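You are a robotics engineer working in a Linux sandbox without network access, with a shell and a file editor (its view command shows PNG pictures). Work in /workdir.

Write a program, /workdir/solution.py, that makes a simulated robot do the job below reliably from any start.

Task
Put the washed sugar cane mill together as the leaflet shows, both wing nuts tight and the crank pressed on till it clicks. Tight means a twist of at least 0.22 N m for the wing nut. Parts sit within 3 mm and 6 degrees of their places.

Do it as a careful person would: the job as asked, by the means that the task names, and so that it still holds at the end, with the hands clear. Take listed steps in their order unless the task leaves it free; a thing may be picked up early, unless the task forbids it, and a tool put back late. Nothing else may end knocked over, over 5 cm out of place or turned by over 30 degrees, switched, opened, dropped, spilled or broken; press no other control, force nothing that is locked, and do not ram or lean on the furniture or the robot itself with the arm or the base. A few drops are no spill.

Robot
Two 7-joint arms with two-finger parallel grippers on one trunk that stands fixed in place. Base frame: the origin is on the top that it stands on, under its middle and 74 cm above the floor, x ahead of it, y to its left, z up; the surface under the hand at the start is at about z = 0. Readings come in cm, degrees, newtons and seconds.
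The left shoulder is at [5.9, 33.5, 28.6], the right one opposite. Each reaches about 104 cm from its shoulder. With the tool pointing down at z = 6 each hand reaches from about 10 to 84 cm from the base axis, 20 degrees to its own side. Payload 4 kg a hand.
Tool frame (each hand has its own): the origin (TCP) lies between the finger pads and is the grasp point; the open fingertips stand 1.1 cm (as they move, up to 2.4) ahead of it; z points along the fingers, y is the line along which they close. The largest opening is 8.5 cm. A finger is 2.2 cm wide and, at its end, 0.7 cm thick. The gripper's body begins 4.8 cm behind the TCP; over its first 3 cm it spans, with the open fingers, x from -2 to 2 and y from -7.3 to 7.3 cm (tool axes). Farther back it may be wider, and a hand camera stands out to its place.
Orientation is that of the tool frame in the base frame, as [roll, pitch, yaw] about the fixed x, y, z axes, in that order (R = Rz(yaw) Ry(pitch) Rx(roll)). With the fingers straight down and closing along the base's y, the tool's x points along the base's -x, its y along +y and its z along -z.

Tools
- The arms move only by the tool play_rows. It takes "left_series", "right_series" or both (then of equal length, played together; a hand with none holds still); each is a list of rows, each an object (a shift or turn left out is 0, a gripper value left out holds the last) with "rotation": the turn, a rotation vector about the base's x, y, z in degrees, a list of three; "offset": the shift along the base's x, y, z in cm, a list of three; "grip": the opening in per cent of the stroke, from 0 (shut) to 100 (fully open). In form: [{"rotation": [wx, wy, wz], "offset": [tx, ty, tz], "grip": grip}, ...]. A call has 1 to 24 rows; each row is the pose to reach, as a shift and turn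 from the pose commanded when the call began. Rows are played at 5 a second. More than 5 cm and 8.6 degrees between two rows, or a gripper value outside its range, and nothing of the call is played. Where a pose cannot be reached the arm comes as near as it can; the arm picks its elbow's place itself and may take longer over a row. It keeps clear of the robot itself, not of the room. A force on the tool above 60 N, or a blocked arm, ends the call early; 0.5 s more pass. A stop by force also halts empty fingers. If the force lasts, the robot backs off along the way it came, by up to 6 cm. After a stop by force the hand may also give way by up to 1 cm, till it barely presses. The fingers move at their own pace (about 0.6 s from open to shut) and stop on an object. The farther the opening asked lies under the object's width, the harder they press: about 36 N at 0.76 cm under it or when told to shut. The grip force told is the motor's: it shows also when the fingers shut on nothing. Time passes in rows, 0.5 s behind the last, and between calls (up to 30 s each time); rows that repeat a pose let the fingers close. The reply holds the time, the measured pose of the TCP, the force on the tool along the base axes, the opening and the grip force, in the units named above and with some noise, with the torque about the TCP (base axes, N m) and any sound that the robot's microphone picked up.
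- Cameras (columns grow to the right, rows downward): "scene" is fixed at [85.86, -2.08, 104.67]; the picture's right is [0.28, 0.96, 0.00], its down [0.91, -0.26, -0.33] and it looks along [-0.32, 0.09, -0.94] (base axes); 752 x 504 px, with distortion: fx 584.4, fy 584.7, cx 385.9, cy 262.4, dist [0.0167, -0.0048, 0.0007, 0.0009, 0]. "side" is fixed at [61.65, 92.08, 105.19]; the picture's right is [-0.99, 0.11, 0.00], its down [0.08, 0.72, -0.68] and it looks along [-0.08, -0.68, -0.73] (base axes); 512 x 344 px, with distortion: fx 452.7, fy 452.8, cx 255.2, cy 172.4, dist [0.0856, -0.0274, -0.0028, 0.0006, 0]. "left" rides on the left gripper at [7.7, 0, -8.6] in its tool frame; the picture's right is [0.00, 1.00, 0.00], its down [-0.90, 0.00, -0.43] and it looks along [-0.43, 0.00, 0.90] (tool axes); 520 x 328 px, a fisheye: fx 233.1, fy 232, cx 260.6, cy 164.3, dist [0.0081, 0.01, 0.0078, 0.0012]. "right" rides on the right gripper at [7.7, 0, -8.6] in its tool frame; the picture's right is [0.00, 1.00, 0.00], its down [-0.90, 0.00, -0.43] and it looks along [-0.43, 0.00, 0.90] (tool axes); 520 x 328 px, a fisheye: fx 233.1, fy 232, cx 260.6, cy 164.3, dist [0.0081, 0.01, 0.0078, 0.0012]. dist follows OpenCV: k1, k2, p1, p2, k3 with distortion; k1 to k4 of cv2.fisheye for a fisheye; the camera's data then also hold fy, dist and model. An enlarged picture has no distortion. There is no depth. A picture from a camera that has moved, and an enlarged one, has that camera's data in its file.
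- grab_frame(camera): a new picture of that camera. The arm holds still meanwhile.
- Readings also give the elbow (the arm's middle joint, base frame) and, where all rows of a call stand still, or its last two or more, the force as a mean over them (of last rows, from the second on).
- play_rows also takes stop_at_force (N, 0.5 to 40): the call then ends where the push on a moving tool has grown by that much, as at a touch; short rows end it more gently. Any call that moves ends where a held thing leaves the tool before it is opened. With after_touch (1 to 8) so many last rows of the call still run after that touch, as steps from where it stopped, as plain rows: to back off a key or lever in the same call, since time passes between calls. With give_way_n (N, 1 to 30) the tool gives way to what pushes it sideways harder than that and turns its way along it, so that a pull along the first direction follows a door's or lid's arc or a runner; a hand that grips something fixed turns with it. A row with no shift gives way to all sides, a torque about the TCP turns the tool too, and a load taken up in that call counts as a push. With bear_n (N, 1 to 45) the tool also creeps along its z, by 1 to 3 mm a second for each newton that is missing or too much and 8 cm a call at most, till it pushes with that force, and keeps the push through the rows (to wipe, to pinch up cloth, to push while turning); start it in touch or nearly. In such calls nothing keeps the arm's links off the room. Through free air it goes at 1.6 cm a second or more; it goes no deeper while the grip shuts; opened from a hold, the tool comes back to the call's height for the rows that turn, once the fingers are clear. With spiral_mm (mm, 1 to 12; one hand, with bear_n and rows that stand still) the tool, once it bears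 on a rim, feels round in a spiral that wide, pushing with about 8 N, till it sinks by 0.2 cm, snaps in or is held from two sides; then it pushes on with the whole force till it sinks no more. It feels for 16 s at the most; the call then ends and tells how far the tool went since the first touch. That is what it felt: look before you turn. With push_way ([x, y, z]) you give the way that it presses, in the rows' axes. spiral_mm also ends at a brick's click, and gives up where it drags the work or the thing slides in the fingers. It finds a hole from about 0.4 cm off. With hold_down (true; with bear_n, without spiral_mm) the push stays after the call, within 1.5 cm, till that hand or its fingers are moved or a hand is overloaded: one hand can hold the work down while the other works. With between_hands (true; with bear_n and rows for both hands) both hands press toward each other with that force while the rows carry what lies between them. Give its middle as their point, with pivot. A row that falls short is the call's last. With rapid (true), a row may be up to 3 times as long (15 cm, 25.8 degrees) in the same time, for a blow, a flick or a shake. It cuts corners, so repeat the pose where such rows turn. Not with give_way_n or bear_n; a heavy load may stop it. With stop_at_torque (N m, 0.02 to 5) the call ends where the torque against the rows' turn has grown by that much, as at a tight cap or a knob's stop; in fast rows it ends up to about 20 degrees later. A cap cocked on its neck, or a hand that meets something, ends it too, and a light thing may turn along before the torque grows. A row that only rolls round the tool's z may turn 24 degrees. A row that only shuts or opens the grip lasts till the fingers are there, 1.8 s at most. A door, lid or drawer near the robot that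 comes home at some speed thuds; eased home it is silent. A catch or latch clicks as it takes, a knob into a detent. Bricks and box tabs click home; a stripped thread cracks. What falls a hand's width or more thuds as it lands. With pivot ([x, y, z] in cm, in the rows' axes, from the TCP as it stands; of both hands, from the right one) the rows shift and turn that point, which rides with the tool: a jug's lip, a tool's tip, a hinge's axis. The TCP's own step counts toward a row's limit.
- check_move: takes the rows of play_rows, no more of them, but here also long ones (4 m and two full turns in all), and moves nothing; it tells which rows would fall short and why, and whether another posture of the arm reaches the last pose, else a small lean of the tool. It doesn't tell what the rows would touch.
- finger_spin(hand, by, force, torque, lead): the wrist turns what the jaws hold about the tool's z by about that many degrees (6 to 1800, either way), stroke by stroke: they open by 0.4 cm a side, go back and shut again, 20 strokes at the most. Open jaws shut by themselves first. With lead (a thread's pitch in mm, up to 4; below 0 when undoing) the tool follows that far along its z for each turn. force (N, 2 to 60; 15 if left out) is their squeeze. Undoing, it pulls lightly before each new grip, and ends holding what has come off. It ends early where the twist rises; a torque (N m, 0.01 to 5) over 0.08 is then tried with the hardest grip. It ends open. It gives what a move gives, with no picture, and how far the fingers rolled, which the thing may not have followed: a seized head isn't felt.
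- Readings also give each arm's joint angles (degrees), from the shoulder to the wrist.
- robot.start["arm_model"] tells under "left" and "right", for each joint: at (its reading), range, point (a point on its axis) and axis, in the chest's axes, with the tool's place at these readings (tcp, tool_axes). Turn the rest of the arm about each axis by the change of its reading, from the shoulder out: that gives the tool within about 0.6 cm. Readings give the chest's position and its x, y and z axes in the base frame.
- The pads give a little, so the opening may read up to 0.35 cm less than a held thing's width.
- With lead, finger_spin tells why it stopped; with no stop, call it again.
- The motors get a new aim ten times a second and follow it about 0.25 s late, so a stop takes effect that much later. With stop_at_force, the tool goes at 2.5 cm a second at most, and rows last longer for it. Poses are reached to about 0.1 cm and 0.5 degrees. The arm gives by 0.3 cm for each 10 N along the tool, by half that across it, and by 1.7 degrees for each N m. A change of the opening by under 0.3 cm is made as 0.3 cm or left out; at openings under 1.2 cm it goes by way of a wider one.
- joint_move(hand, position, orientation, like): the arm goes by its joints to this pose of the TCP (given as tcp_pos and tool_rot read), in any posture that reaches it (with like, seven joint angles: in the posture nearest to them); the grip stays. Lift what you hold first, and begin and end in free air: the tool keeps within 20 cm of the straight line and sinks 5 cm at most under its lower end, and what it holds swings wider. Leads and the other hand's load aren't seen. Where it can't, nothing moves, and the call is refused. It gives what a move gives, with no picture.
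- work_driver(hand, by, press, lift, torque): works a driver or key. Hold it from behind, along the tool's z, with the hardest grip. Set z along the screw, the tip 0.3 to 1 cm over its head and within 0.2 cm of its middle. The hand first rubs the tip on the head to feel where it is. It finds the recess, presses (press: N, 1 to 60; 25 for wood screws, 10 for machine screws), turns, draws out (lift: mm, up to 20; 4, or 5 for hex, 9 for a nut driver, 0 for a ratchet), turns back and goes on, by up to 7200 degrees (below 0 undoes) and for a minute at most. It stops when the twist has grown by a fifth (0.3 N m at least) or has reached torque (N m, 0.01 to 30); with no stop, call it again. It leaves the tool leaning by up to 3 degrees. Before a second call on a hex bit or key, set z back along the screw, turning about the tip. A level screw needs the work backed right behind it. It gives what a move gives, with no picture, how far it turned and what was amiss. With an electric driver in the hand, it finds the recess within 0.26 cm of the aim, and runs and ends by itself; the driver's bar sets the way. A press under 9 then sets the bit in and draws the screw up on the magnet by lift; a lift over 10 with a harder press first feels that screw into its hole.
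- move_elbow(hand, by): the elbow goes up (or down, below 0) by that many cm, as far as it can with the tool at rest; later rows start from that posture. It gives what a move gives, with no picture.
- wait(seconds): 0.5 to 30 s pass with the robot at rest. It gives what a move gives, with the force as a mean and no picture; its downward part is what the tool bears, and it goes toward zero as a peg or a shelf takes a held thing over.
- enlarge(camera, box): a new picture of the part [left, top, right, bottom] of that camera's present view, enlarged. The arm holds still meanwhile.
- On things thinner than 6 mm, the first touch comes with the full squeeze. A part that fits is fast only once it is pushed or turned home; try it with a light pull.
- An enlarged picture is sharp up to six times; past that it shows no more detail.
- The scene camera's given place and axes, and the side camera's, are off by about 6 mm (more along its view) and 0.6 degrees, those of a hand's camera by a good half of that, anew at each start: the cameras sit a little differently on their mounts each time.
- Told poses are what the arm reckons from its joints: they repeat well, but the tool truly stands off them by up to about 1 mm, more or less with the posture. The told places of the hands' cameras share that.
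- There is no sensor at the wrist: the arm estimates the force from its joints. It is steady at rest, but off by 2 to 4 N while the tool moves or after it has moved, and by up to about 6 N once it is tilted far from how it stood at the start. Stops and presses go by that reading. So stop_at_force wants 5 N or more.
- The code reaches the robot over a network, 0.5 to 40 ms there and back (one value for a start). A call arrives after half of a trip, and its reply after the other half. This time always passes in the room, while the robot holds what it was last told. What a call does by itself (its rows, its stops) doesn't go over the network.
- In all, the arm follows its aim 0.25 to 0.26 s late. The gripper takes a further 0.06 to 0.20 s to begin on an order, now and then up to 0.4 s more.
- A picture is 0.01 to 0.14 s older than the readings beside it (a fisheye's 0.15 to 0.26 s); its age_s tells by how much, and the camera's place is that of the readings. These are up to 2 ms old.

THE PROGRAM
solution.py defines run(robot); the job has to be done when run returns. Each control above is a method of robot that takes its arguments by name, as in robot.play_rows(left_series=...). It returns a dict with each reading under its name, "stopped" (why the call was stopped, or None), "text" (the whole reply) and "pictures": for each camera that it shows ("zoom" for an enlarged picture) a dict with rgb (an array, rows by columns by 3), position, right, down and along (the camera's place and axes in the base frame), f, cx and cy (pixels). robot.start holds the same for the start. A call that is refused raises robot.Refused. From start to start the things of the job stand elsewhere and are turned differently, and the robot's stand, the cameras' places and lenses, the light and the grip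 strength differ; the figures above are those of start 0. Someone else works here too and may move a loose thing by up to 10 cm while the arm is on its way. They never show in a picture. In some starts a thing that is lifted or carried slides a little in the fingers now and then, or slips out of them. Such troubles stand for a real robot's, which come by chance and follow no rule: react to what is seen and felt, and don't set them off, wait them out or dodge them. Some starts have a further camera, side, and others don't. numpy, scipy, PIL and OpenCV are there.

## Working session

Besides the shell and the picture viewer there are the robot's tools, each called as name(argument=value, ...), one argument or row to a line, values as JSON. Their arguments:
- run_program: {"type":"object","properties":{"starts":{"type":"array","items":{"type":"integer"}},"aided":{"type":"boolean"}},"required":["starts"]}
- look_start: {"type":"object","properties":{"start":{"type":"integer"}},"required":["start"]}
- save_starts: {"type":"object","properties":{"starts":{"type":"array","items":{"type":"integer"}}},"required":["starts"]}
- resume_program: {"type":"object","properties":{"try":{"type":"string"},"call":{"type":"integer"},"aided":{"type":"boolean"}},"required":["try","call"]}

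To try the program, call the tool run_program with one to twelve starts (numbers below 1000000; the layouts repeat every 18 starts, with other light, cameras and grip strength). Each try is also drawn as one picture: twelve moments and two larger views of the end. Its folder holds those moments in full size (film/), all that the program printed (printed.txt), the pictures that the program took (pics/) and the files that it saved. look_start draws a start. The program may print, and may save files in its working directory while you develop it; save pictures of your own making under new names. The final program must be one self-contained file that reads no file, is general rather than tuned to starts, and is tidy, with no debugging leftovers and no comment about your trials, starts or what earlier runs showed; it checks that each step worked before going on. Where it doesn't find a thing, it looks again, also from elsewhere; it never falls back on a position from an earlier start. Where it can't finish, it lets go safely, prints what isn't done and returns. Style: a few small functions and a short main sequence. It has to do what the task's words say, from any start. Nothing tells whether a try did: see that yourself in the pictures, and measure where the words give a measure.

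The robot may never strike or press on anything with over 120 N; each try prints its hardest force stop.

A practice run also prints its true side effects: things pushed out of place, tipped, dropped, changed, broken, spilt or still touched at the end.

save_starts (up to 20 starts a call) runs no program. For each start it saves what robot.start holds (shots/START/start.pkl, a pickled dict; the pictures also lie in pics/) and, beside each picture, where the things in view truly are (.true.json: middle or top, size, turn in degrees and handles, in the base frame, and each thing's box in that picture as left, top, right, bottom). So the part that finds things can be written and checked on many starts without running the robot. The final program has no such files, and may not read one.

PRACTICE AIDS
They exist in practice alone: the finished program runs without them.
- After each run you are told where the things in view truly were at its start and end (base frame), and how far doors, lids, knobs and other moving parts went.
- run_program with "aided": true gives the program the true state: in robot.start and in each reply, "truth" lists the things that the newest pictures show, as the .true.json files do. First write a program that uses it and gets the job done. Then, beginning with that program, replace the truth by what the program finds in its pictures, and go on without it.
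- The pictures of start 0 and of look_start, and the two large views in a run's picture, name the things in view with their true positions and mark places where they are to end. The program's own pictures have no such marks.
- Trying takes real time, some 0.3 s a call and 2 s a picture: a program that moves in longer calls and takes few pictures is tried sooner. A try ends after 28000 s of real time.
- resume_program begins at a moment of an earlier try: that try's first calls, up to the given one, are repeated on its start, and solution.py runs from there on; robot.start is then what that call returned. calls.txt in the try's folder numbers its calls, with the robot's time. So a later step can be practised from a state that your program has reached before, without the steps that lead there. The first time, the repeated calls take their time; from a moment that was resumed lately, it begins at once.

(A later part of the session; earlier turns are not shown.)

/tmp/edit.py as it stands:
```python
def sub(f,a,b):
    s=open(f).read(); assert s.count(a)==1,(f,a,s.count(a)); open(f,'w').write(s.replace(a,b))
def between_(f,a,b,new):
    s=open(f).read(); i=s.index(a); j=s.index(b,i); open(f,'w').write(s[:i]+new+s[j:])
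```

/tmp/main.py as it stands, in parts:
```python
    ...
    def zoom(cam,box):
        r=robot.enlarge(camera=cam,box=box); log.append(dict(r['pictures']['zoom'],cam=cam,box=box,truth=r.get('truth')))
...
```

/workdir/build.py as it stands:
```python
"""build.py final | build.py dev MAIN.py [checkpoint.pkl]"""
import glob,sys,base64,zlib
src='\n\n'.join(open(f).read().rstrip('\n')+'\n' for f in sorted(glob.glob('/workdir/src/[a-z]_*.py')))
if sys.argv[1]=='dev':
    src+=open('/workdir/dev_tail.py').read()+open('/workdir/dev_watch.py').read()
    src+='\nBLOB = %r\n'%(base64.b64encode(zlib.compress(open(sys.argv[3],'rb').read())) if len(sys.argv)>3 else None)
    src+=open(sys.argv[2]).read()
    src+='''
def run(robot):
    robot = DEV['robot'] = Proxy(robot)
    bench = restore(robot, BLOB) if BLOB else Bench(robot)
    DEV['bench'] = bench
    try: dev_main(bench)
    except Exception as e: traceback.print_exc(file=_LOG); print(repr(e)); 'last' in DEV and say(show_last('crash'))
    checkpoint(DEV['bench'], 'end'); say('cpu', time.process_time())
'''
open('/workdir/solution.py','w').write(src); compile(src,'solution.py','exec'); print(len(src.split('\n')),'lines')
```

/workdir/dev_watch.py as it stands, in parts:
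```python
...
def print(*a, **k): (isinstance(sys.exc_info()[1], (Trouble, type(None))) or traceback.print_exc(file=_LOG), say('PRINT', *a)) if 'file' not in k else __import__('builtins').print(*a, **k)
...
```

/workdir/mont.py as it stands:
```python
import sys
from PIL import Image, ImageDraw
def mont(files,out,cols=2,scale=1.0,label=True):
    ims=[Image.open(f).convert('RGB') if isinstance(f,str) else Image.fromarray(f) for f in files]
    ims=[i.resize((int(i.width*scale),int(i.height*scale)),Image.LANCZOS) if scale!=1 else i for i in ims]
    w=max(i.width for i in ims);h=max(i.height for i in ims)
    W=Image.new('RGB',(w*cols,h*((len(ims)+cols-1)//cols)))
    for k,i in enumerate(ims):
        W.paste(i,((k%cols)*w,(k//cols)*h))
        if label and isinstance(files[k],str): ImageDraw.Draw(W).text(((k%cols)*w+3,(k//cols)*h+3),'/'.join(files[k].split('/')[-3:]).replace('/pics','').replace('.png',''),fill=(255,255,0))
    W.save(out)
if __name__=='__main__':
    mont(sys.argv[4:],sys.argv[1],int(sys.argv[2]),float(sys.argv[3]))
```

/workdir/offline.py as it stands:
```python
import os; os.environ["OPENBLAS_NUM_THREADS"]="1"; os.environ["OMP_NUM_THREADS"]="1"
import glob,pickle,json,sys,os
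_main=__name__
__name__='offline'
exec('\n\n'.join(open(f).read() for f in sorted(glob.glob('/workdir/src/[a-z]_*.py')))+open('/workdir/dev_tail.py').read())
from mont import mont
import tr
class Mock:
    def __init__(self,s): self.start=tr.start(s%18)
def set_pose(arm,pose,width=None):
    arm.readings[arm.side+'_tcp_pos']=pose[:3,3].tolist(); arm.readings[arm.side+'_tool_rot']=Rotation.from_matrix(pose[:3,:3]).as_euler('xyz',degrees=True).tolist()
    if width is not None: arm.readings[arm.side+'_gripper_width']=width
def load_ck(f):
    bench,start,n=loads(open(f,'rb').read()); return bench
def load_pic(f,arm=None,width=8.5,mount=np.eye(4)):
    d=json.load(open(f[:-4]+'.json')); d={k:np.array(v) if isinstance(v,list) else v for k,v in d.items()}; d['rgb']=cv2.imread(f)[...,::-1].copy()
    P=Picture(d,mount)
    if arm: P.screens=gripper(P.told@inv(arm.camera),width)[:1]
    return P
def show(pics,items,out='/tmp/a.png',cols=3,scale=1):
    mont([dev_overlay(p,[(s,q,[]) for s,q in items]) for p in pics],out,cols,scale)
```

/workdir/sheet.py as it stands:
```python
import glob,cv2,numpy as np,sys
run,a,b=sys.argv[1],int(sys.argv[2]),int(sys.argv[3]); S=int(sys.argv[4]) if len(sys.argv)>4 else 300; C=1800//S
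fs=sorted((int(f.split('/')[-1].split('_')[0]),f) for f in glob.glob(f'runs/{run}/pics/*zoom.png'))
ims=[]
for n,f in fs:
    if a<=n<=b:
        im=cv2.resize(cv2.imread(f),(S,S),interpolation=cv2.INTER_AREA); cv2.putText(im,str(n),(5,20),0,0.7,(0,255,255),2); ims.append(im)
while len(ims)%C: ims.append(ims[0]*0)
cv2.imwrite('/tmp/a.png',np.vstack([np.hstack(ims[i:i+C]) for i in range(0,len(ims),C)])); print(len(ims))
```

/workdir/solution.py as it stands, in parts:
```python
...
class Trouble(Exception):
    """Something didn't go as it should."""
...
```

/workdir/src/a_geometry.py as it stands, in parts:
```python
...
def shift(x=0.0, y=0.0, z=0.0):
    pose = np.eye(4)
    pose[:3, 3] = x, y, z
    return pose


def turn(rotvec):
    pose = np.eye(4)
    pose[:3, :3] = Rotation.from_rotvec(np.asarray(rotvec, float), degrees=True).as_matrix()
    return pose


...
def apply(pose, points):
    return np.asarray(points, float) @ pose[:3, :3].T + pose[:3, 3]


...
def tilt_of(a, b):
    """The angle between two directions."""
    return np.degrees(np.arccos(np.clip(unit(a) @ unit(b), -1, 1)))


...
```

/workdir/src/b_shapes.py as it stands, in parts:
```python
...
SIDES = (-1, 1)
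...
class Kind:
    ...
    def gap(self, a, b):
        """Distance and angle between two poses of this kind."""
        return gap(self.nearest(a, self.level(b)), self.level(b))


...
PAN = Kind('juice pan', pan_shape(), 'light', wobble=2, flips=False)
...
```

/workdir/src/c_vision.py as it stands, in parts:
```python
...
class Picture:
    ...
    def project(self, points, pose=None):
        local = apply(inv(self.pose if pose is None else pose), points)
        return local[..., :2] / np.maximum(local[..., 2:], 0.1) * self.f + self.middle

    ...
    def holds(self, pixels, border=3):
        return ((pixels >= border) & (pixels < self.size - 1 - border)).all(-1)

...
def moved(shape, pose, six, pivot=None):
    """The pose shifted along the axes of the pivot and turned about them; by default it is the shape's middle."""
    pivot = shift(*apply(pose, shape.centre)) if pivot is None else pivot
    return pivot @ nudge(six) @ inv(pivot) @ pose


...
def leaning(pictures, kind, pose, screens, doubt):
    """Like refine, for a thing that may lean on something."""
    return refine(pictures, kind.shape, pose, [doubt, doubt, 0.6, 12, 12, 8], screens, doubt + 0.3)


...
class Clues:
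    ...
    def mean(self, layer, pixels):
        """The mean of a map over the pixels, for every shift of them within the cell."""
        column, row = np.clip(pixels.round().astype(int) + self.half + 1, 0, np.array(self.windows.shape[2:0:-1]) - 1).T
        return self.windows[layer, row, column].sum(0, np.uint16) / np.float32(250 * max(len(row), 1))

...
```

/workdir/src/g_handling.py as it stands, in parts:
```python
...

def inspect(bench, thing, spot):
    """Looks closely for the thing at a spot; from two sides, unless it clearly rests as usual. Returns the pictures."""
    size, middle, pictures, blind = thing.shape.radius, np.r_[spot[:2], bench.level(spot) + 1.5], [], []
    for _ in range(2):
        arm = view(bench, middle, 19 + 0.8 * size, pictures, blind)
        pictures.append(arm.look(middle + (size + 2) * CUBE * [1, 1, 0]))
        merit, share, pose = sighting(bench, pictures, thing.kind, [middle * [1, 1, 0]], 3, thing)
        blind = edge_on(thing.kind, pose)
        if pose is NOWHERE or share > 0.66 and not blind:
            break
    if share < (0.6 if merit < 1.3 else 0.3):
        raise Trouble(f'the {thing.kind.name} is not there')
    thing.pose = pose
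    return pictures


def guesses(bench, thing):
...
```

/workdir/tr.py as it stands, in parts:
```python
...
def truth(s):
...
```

```bash
cd /workdir && python3 sheet.py 065_start194 78 200 300; grep -n "def pan_shape" -A16 src/b_shapes.py; grep -n "^def at_rest" -B1 -A48 src/c_vision.py; grep -n "^def refine" -A22 src/c_vision.py
```

```text
24
33:def pan_shape():
34-    outer, inner = rounded(4.1, 7.5, 0.83), rounded(4.0, 7.4, 0.73)
35-    walls = [prism([outer[k - 1], outer[k], inner[k], inner[k - 1]], 2, (0.4, 2.2)) for k in range(len(outer))]
36-    ribs = [box((side * 3.35, side * 4.05), (-3.5 + half * 0.21, -3.5 + half * 0.49), (0.3, 2.2))
37-            for side in SIDES for half in SIDES]
38-    floor = np.vstack([prism(outer, 2, (0.41,)), prism(rounded(3.75, 7.15, 0.5), 2, (0.0,))])
39-    return Shape(walls + ribs, [floor], spacing=0.2)
40-
41-
42-def sieve_shape():
43-    """Its lowest row of holes tells which way is down."""
44-    holes = [(circle((x, side * 0.15, 0.55), 0.17, 1), side * Y) for x in np.linspace(-2.6, 2.6, 9) for side in SIDES]
45-    return Shape([box((-3.7, 3.7), (-0.15, 0.15), (0.0, 4.2))], marks=holes, spacing=0.1)
46-
47-
48-def roller_shape(radius, *shaft):
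49-    return Shape([], [lathe([(-4.08, radius), (4.08, radius)], 0), *(lathe(piece, 0) for piece in shaft)], spacing=0.2)
174-
175:def at_rest(pictures, kind, pose, screens, doubt):
176-    """Like refine, for a thing that rests on the table or on a board."""
177-    roll, way = kind.wobble, X
178-    if kind.can_roll(pose):
179-        roll, way = 12, pose[:3, :3] @ kind.rolls
180-    spread = [doubt, doubt, 0.02 + 0.05 * kind.wobble, roll, kind.wobble, 5]
181-    return refine(pictures, kind.shape, pose, spread, screens, doubt, axes(kind.middle(pose), np.cross(Z, way), Z))
182-
183-
184-def leaning(pictures, kind, pose, screens, doubt):
185-    """Like refine, for a thing that may lean on something."""
186-    return refine(pictures, kind.shape, pose, [doubt, doubt, 0.6, 12, 12, 8], screens, doubt + 0.3)
187-
188-
189-# ---------------------------------------------------------------- searching pictures for shapes
190-
191-class Clues:
192-    """Small maps, from 0 to 250, of a picture's edges in eight directions, a kind's colours and what is hidden."""
193-
194-    def __init__(self, picture, kind, area, cell, hidden):
195-        scale = min(1.0, picture.grain(area) * 20 / kind.shape.radius)
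196-        self.picture, self.kind = picture.shrunk(scale), kind
197-        self.half = int(cell / self.picture.grain(area)) + 1
198-        free, colour = (cv2.resize(mask.astype(np.float32), None, fx=scale, fy=scale, interpolation=cv2.INTER_AREA)
199-                        for mask in (~hidden, sum(picture.colours[name] for name in kind.colours) * ~hidden))
200-        xx, xy, yy = (np.einsum('ijk,ijk->ij', *pair) for pair in itertools.combinations_with_replacement(
201-            [cv2.Sobel(self.picture.layers, cv2.CV_32F, *order, scale=0.25) for order in ((1, 0), (0, 1))], 2))
202-        side = 2 * self.half + 1
203-        maps = np.zeros((10, *np.add(free.shape, 2 * side)), np.uint8)
204-        maps[9] = 250
205-        inner = maps[:, side:-side, side:-side]
206-        inner[8], inner[9] = 250 * colour + 0.5, 250 * (1 - free) + 0.5
207-        for k, angle in enumerate(np.arange(8, dtype=np.float32) * np.pi / 4):
208-            more = (xx - yy) / 2 * np.cos(angle) + xy * np.sin(angle)
209-            across, along = (np.sqrt(np.abs((xx + yy) / 2 + sign * more)) for sign in (1, -1))
210-            edge = np.clip((across - 1.2 * along - 0.015) / 0.06, 0, 1) * free
211-            inner[k] = 250 * cv2.GaussianBlur(edge, (0, 0), 0.8) + 0.5
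212-        self.windows = np.lib.stride_tricks.sliding_window_view(maps, (side, side), (1, 2))
213-
214-    def mean(self, layer, pixels):
215-        """The mean of a map over the pixels, for every shift of them within the cell."""
216-        column, row = np.clip(pixels.round().astype(int) + self.half + 1, 0, np.array(self.windows.shape[2:0:-1]) - 1).T
217-        return self.windows[layer, row, column].sum(0, np.uint16) / np.float32(250 * max(len(row), 1))
218-
219-    def likeness(self, pose, top):
220-        """How like the thing the picture is, for every shift from this pose within the cell."""
221-        picture, shape = self.picture, self.kind.shape
222-        pixels, normals = picture.outline(shape, pose, 70)[1:3]
223-        direction = np.round(np.arctan2(normals[:, 1], normals[:, 0]) * 8 / np.pi).astype(int) % 8
156:def refine(pictures, shape, pose, spread, screens, doubt, pivot=None):
157-    """The pose, within about doubt cm of the given one, at which the shape best fits the pictures.
158-
159-    Also returns the share of its edges that the worst of the pictures confirms.
160-    """
161-    middle, corners, results = apply(pose, shape.centre), apply(pose, shape.corners), []
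162-    pictures = [picture.cropped(corners, (2 + 4 * doubt) / picture.grain(middle)) for picture in pictures]
163-    finest = min(picture.grain(middle) for picture in pictures)
164-    levels = [[picture.shrunk(picture.grain(middle) / grain) for picture in pictures]
165-              for grain in (*[doubt / k for k in (4, 10, 25) if doubt / k > 1.4 * finest], finest)]
166-    for first in range(min(2, len(levels))):
167-        six = np.zeros(6)
168-        for level in levels[first:]:
169-            six, shares = fit(lambda n: [(p, p.pose, shape, moved(shape, pose, n, pivot), screens) for p in level],
170-                              spread, (5, 4, 3, 2), six)
171-        results.append((moved(shape, pose, six, pivot), min(shares)))
172-    return max(results, key=lambda result: result[1])
173-
174-
175-def at_rest(pictures, kind, pose, screens, doubt):
176-    """Like refine, for a thing that rests on the table or on a board."""
177-    roll, way = kind.wobble, X
178-    if kind.can_roll(pose):
```

View /tmp/a.png

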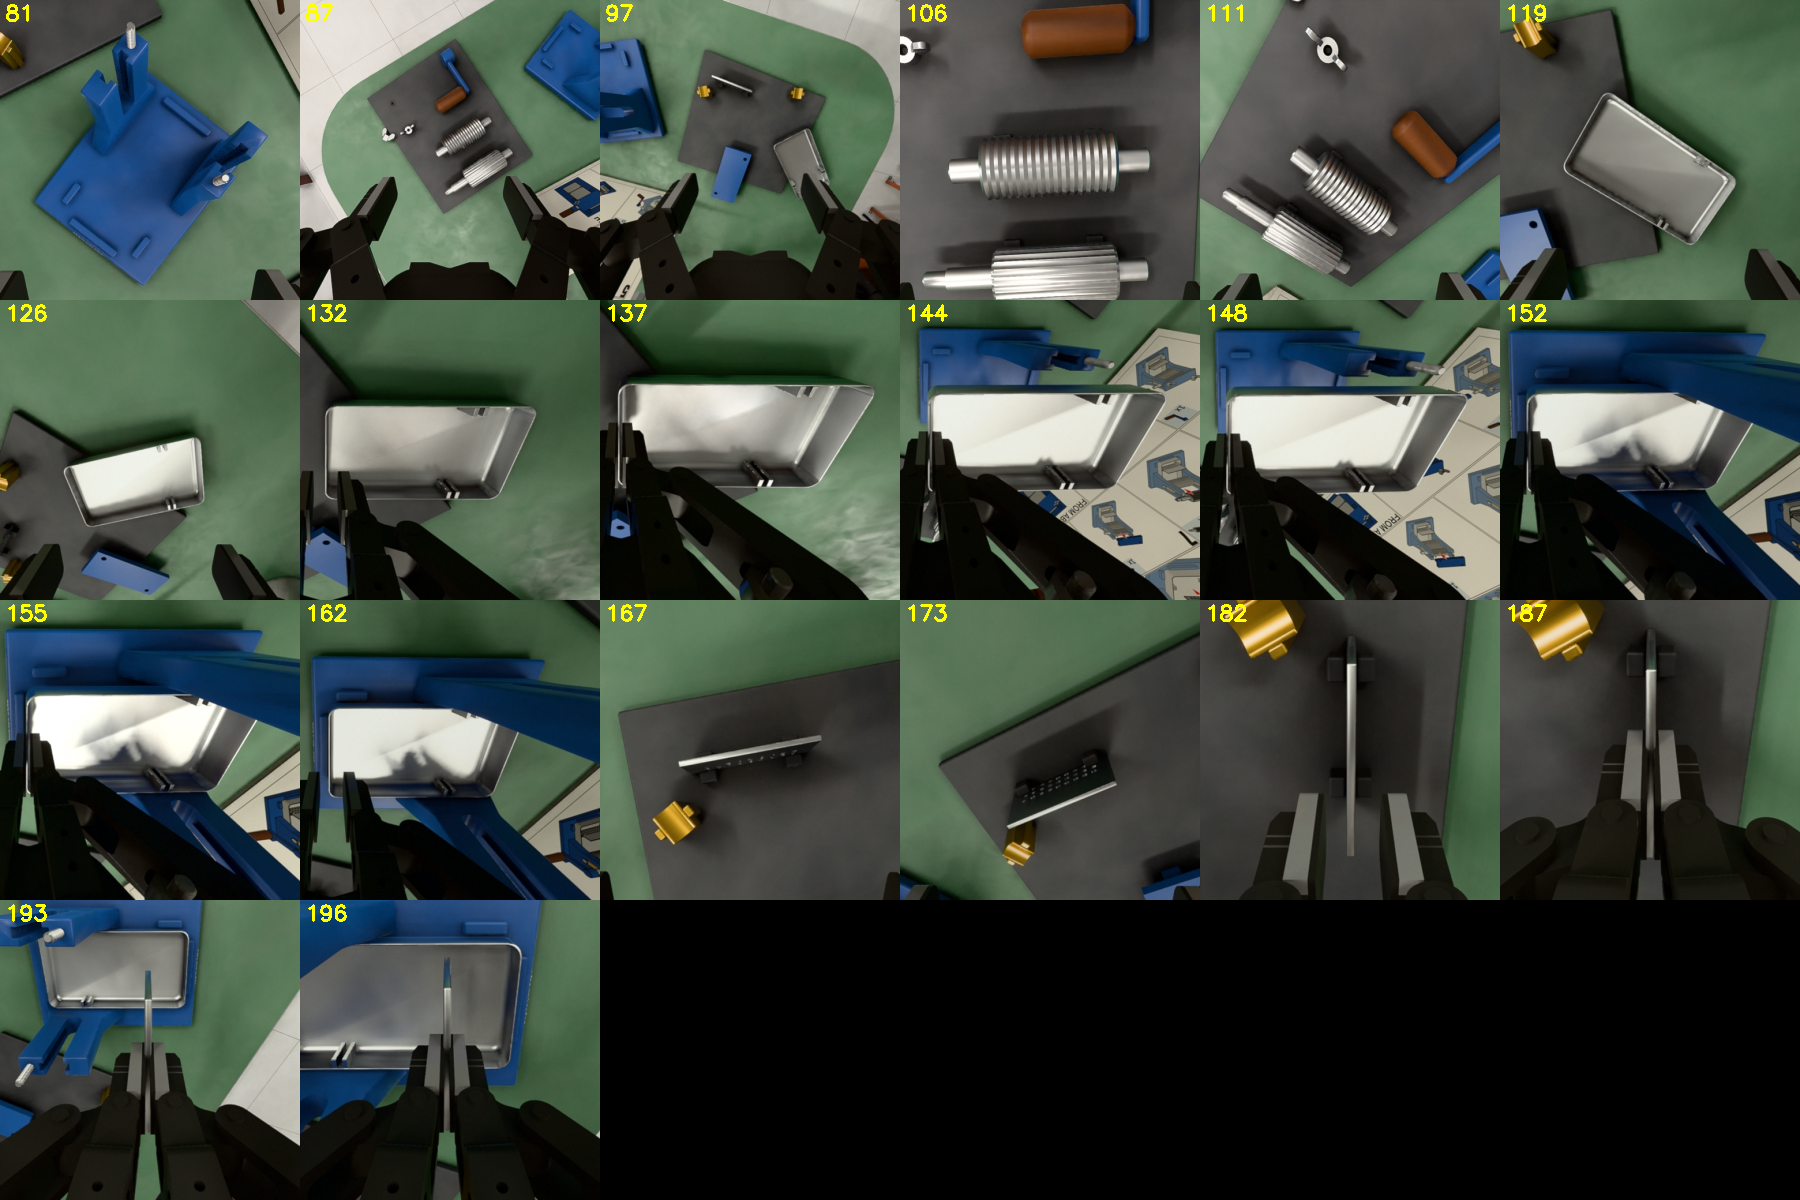

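```bash
cd /workdir && sed -n 1,155p src/c_vision.py; cat tr.py | head -40
```

```text
# ---------------------------------------------------------------- fitting shapes to pictures


class Picture:
    """An undistorted picture. Its pose is the told one with the camera's true mount."""

    def __init__(self, data, mount, screens=()):
        self.data, self.mount, self.screens = data, mount, list(screens)
        self.told = axes(data['position'], data['down'], data['along'])
        self.f, self.middle = data['f'], np.array([data['cx'], data['cy']])
        self.size = np.array(data['rgb'].shape[1::-1])

    @property
    def pose(self):
        return self.told @ self.mount

    def channels(self):
        return (cv2.GaussianBlur(channel.astype(np.float32), (0, 0), 0.8) for channel in cv2.split(self.data['rgb']))

    def layers(self):
        """Brightness and two hues, in which edges show alike."""
        red, green, blue = self.channels()
        total = red + green + blue
        return cv2.merge([np.sqrt(total / 3 + 4) * 0.1, *((hue - green) * 1.5 / (total + 40) for hue in (blue, red))])

    def colours(self):
        """A mask for each class of colour."""
        red, green, blue = (channel + 12 for channel in self.channels())
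        masks = {'blue': (blue > 1.2 * green) & (blue > 1.55 * red), 'warm': (red > 1.4 * blue) & (red > green),
                 'green': (green > 1.03 * np.maximum(red, blue)) & (green ** 2 > 1.3 * red * blue)}
        grey = ~(masks['blue'] | masks['warm'] | masks['green'])
        table = np.median(green[masks['green']]) if masks['green'].mean() > 0.02 else 130
        light = np.clip((green / table - 0.65) / 0.25, 0, 1).astype(np.float16)
        return {**masks, 'light': grey * light, 'dark': grey * (1 - light)}

    def grain(self, point):
        """How many cm a pixel spans at this point."""
        return np.linalg.norm(self.pose[:3, 3] - point) / self.f

    def shrunk(self, scale):
        if scale >= 1:
            return self
        rgb = cv2.resize(self.data['rgb'], None, fx=scale, fy=scale, interpolation=cv2.INTER_AREA)
        cx, cy = (self.middle + 0.5) * scale - 0.5
        return Picture({**self.data, 'rgb': rgb, 'f': self.f * scale, 'cx': cx, 'cy': cy}, self.mount, self.screens)

    def cropped(self, points, margin):
        """The part of the picture that reaches by margin pixels beyond these points."""
        pixels = self.project(points)
        left, top = np.clip(pixels.min(0) - margin, 0, self.size - 100).astype(int)
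        right, bottom = np.clip(pixels.max(0) + margin, (left + 100, top + 100), self.size).astype(int)
        rgb, (cx, cy) = self.data['rgb'][top:bottom, left:right], self.middle - (left, top)
        return Picture({**self.data, 'rgb': rgb, 'cx': cx, 'cy': cy}, self.mount, self.screens)

    def project(self, points, pose=None):
        local = apply(inv(self.pose if pose is None else pose), points)
        return local[..., :2] / np.maximum(local[..., 2:], 0.1) * self.f + self.middle

    def on_level(self, pixels, height):
        """Where the rays of these pixels meet the level plane at that height."""
        rays = np.insert((np.asarray(pixels, float) - self.middle) / self.f, 2, 1.0, axis=-1) @ self.pose[:3, :3].T
        return self.pose[:3, 3] + rays * (height - self.pose[2, 3]) / np.minimum(rays[..., 2:], -1e-3)

    def holds(self, pixels, border=3):
        return ((pixels >= border) & (pixels < self.size - 1 - border)).all(-1)

    def covered(self, placed, margin=0):
        """A mask of the pixels that these (shape, pose) cover, wider by margin pixels."""
        mask = np.zeros(self.size[::-1], np.uint8)
        for shape, pose in placed:
            for solid in shape.solids:
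                ahead = apply(inv(self.pose) @ pose, solid)[:, 2] > 0.5
                if ahead.sum() > 2:
                    outline = self.project(apply(pose, solid[ahead])).clip(-1e4, 1e4).round().astype(np.int32)
                    cv2.fillConvexPoly(mask, cv2.convexHull(outline), 1)
        return cv2.dilate(mask, np.ones((2 * int(margin) + 1,) * 2)) > 0

    def outline(self, shape, pose, most):
        """The edge points of a placed shape that face the camera: points, pixels, normals, weights."""
        eye = self.pose[:3, 3]
        points, directions, weights = shape.seen_edges(apply(inv(pose), eye), most)
        world = apply(pose, points)
        pixels = self.project(world)
        along = self.project(apply(pose, points + 0.01 * directions)) - pixels
        length = np.linalg.norm(along, axis=1) + 1e-9
        weights = weights * np.minimum(1, length * np.linalg.norm(world - eye, axis=1) / (0.01 * self.f))
        return points, pixels, along[:, ::-1] * [1, -1] / length[:, None], weights

    def edges(self, shape, pose, screens=()):
        """The part of the outline that lies in the picture and behind no screen."""
        outline = self.outline(shape, pose, 1500)
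        keep = self.holds(outline[1])
        for other, place in (*self.screens, *screens):
            back = inv(place)
            keep[keep] = other.entry(apply(back, self.pose[:3, 3]), apply(back @ pose, outline[0][keep]), 0.06) > 1
        return [column[keep] for column in outline]

    def match(self, pixels, normals, reach):
        """How far along its normal each edge point finds an edge, and how clear that edge is."""
        line = pixels[:, None] + np.arange(-reach - 2, reach + 3)[:, None] * normals[:, None]
        aside = normals[:, None, ::-1] * [1, -1]
        profile = sum(cv2.remap(self.layers, (line + k * aside).astype(np.float32), None, cv2.INTER_LINEAR,
                                borderMode=cv2.BORDER_REPLICATE) for k in (-1.5, 0, 1.5)) / 3
        slope = np.linalg.norm(profile[:, 2:] - profile[:, :-2], axis=2)
        before, here, after = slope[:, :-2], slope[:, 1:-1], slope[:, 2:]
        steps = np.arange(-reach, reach + 1)
        merit = np.where((here >= before) & (here > after), here, 0) * np.exp(-0.7 * (steps / reach) ** 2)
        row, best = np.arange(len(pixels)), merit.argmax(1)
        a, b, c = before[row, best], here[row, best], after[row, best]
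        offset = steps[best] + np.clip(0.5 * (a - c) / np.minimum(a - 2 * b + c, -1e-9), -0.5, 0.5)
        return offset, np.clip((b - 0.02) / 0.06, 0, 1) * (merit[row, best] > 0)


def fit(scene, spread, reaches, start=0.0):
    """Finds the numbers that lay shapes on the edges in pictures.

    scene(numbers) lists (picture, camera pose, shape, shape pose, screens); spread holds the expected
    size of each number. Returns the numbers and, for each entry, the share of edges that it confirms.
    """
    spread = np.asarray(spread, float)
    scaled = start / spread
    for reach in reaches:
        found = []
        for picture, camera, shape, pose, screens in scene(scaled * spread):
            back = picture.pose @ inv(camera)
            points, pixels, normals, weights = picture.edges(shape, back @ pose, screens)
            offset, clear = picture.match(pixels, normals, reach) if len(points) else (weights, weights)
            found.append((points, normals, (pixels * normals).sum(1) + offset, weights, clear))
        weights, clear = (np.concatenate([entry[k] for entry in found]) for k in (3, 4))

        def misses(trial):
            return np.concatenate([(picture.project(apply(pose, points), camera) * normals).sum(1) - goal
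                                   for (picture, camera, _, pose, _), (points, normals, goal, _, _)
                                   in zip(scene(trial * spread), found)])

        left = misses(scaled)
        slopes = np.array([misses(scaled + step) - left for step in np.eye(len(spread)) * 0.01]).T * 100
        for width in np.maximum(0.7, reach * np.array([1.0, 0.6, 0.4, 0.3, 0.3])):
            trust = weights * clear / (1 + (left / width) ** 2) ** 2 / (width + 1) ** 2
            step = -np.linalg.solve(slopes.T @ (slopes * trust[:, None]) + np.eye(len(spread)),
                                    slopes.T @ (trust * left) + scaled)
            scaled, left = scaled + step, left + slopes @ step
    ends = np.cumsum([len(entry[0]) for entry in found])[:-1]
    confirmed = np.split(weights * clear / (1 + (left / 1.5) ** 4), ends)
    return scaled * spread, [part.sum() / (whole.sum() + 8) for part, whole in zip(confirmed, np.split(weights, ends))]


def moved(shape, pose, six, pivot=None):
    """The pose shifted along the axes of the pivot and turned about them; by default it is the shape's middle."""
    pivot = shift(*apply(pose, shape.centre)) if pivot is None else pivot
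    return pivot @ nudge(six) @ inv(pivot) @ pose


import json,glob,pickle
def truth(s):
    T={}
    out=[]
    for f in sorted(glob.glob(f'/workdir/shots/{s}/pics/*.true.json')):
        for t in json.load(open(f))['things']:
            k=(t['name'],tuple(t['centre']))
            if k not in T:
                T[k]=t; out.append(t)
    return out
def start(s): return pickle.load(open(f'/workdir/shots/{s}/start.pkl','rb'))
```

```bash
cd /workdir && cat > /tmp/rib.py <<'E'
exec(open('/workdir/offline.py').read())
import multiprocessing as mp
def job(d):
    s=int(d.split('start')[1]); out=[]
    t=[t for t in tr.truth(s%18) if 'pan' in t['name']][0]
    c=np.array(t['centre']); true=shift(*c)@turn(Z*t['yaw'])@shift(*-PAN.shape.centre)
    fs=sorted((int(os.path.basename(f).split('_')[0]),f) for f in glob.glob(d+'/pics/*zoom.png'))
    for n,f in fs:
        if not 70<n<175: continue
        j=json.load(open(f[:-4]+'.json')); eye=np.array(j['position']); v=c-eye
        if not 20<np.linalg.norm(v)<34 or tilt_of(v,np.array(j['along']))>9: continue
        P=load_pic(f)
        if not P.holds(P.project(apply(true,PAN.shape.corners))).all(): continue
        pose,share=leaning([P],PAN,true,[],0.8)
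        if share<0.5 or gap(pose,true)[0]>1.5: continue
        out.append((f,pose,share))
    return out
if _main=='__main__':
    ds=sorted(d for d in glob.glob('/workdir/runs/06[02-5]_start*')+glob.glob('/workdir/runs/059_start*'))
    with mp.get_context('fork').Pool(2) as p: pass
E
cat > /tmp/rib1.py <<'E'
import sys
exec(open('/tmp/rib.py').read().split("if _main==")[0])
ds=sorted(glob.glob('/workdir/runs/06[02-5]_start*')+glob.glob('/workdir/runs/05[89]_start*'))[int(sys.argv[1])::2]
pickle.dump([r for d in ds for r in job(d)],open(f'/tmp/rib{sys.argv[1]}.pkl','wb'))
E
python3 -c "
import tr; print([t for t in tr.truth(14) if 'pan' in t['name']][0])"; (timeout 200 python3 /tmp/rib1.py 0 &) ; timeout 200 python3 /tmp/rib1.py 1; sleep 6
cat > /tmp/rib2.py <<'E'
exec(open('/workdir/offline.py').read())
D=[r for k in (0,1) for r in pickle.load(open(f'/tmp/rib{k}.pkl','rb'))]
print(len(D))
def prof(P,pose,xs,zs,half=0.8):
    lines=np.array([[(side*x,-3.5+y,z) for y in np.linspace(-half,half,33)] for side in SIDES for x in xs for z in zs])
    px=P.project(apply(pose,lines)).astype(np.float32)
    return np.abs(np.diff(cv2.remap(P.layers,px,None,cv2.INTER_LINEAR,borderMode=cv2.BORDER_REPLICATE)[...,0],axis=1)).sum(1)
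V={'a':((3.5,3.8),(1.2,2.1)),'b':((3.5,3.7),(2.2,)),'c':((3.4,3.6,3.8),(1.0,1.6,2.2)),'d':((3.35,3.6),(1.4,1.8,2.2))}
res={k:[] for k in V}; rng=np.random.default_rng(0)
for f,pose,share in D:
    P=load_pic(f)
    for k,v in V.items():
        r=[]
        for e in range(4):
            q=moved(PAN.shape,pose,rng.normal(size=6)*[.08,.08,.15,1.5,1.5,.3]*(e>0))
            r.append(prof(P,q,*v).mean()/prof(P,q@turn(Z*180),*v).mean())
        res[k].append((round(r[0],2),round(min(r),2),f[14:]))
for k in V:
    r=sorted(res[k]); print(k,'median',r[len(r)//2][0],[(float(a),float(b)) for a,b,_ in r[:8]],r[0][2],'worst noisy',sorted(float(x[1]) for x in r)[:5]); print('   ',[(float(a),f[-12:]) for a,b,f in r if 'start194' in f])
E
python3 /tmp/rib2.py
```

```text
{'name': 'juice pan', 'centre': [41.6, -40.6, 1.8], 'size': [8.2, 15.0, 2.2], 'yaw': -47.0, 'tilt': 5, 'foot_top_z': [0.0, 3.7], 'box': [-16, 71, 26, 143]}
87
a median 14.23 [(6.639999866485596, 5.929999828338623), (6.659999847412109, 4.980000019073486), (7.400000095367432, 7.400000095367432), (8.489999771118164, 7.519999980926514), (8.5600004196167, 5.630000114440918), (8.680000305175781, 7.239999771118164), (8.75, 7.539999961853027), (8.789999961853027, 6.889999866485596)] 058_start138/pics/095_zoom.png worst noisy [4.980000019073486, 5.429999828338623, 5.630000114440918, 5.929999828338623, 6.050000190734863]
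    [(8.489999771118164, '119_zoom.png'), (29.09000015258789, '126_zoom.png')]
b median 16.17 [(6.079999923706055, 4.21999979019165), (7.010000228881836, 7.010000228881836), (7.659999847412109, 7.0), (7.869999885559082, 5.409999847412109), (8.079999923706055, 6.090000152587891), (8.09000015258789, 7.710000038146973), (8.569999694824219, 8.569999694824219), (8.579999923706055, 6.809999942779541)] 063_start177/pics/129_zoom.png worst noisy [4.21999979019165, 5.409999847412109, 6.090000152587891, 6.369999885559082, 6.559999942779541]
    [(8.699999809265137, '119_zoom.png'), (52.40999984741211, '126_zoom.png')]
c median 14.72 [(7.170000076293945, 6.789999961853027), (7.230000019073486, 7.230000019073486), (8.100000381469727, 6.309999942779541), (8.510000228881836, 8.220000267028809), (8.630000114440918, 7.849999904632568), (8.84000015258789, 7.480000019073486), (8.899999618530273, 7.53000020980835), (9.199999809265137, 8.1899995803833)] 058_start138/pics/095_zoom.png worst noisy [5.800000190734863, 6.309999942779541, 6.789999961853027, 6.889999866485596, 7.230000019073486]
    [(8.84000015258789, '119_zoom.png'), (23.950000762939453, '126_zoom.png')]
d median 16.57 [(6.650000095367432, 5.699999809265137), (7.170000076293945, 4.820000171661377), (8.149999618530273, 8.149999618530273), (8.149999618530273, 8.149999618530273), (8.600000381469727, 8.4399995803833), (9.289999961853027, 8.25), (9.329999923706055, 8.619999885559082), (9.59000015258789, 9.279999732971191)] 058_start138/pics/095_zoom.png worst noisy [4.820000171661377, 5.699999809265137, 8.149999618530273, 8.149999618530273, 8.25]
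    [(10.40999984741211, '119_zoom.png'), (34.400001525878906, '126_zoom.png')]
```

```bash
cd /workdir && cat > /tmp/e4.py <<'E'
exec(open('/tmp/edit.py').read())
f='src/g_handling.py'
sub(f,'''def inspect(bench, thing, spot):
''','''def ribs_seen(pictures, pose):
    """How much the pictures vary along the side walls of a pan at this pose, where its ribs would be."""
    lines = apply(pose, [[(side * x, y, z) for y in np.linspace(-4.3, -2.7, 33)]
                         for side, x, z in itertools.product(SIDES, (3.4, 3.6, 3.8), (1.0, 1.6, 2.2))])
    profiles = [cv2.remap(picture.layers, picture.project(lines).astype(np.float32), None, cv2.INTER_LINEAR,
                          borderMode=cv2.BORDER_REPLICATE)[..., 0] for picture in pictures]
    return np.abs(np.diff(profiles)).sum()


def inspect(bench, thing, spot):
''')
sub(f,'''        raise Trouble(f'the {thing.kind.name} is not there')
    thing.pose = pose
''','''        raise Trouble(f'the {thing.kind.name} is not there')
    if thing.kind is PAN:
        pose = max(pose, pose @ turn(Z * 180), key=functools.partial(ribs_seen, pictures))
    thing.pose = pose
''')
E
python3 /tmp/e4.py && cat > /tmp/rib3.py <<'E'
exec(open('/workdir/offline.py').read())
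D=[r for k in (0,1) for r in pickle.load(open(f'/tmp/rib{k}.pkl','rb'))]
ok=0
for (f,pose,_),(g,_,_) in zip(D,D[1:]+D[:1]):
    pics=[load_pic(f)]+([load_pic(g)] if os.path.dirname(f)==os.path.dirname(g) else [])
    rev=pose@turn(Z*180)
    best=max(rev, rev @ turn(Z * 180), key=functools.partial(ribs_seen, pics))
    ok+=gap(best,pose)[1]<1
print(ok,len(D), PAN.shape.centre)
E
python3 /tmp/rib3.py; python3 build.py final && grep -n '.\{121,\}' src/*.py; python3 -c "import solution" && cp solution.py old/solution_066.py && cp -r src old/src_066; diff old/solution_064.py solution.py
```

```text
87 87 [0.  0.  1.1]
2001 lines
1463a1464,1472
> def ribs_seen(pictures, pose):
>     """How much the pictures vary along the side walls of a pan at this pose, where its ribs would be."""
>     lines = apply(pose, [[(side * x, y, z) for y in np.linspace(-4.3, -2.7, 33)]
>                          for side, x, z in itertools.product(SIDES, (3.4, 3.6, 3.8), (1.0, 1.6, 2.2))])
>     profiles = [cv2.remap(picture.layers, picture.project(lines).astype(np.float32), None, cv2.INTER_LINEAR,
>                           borderMode=cv2.BORDER_REPLICATE)[..., 0] for picture in pictures]
>     return np.abs(np.diff(profiles)).sum()
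> 
> 
1475a1485,1486
>     if thing.kind is PAN:
>         pose = max(pose, pose @ turn(Z * 180), key=functools.partial(ribs_seen, pictures))
```

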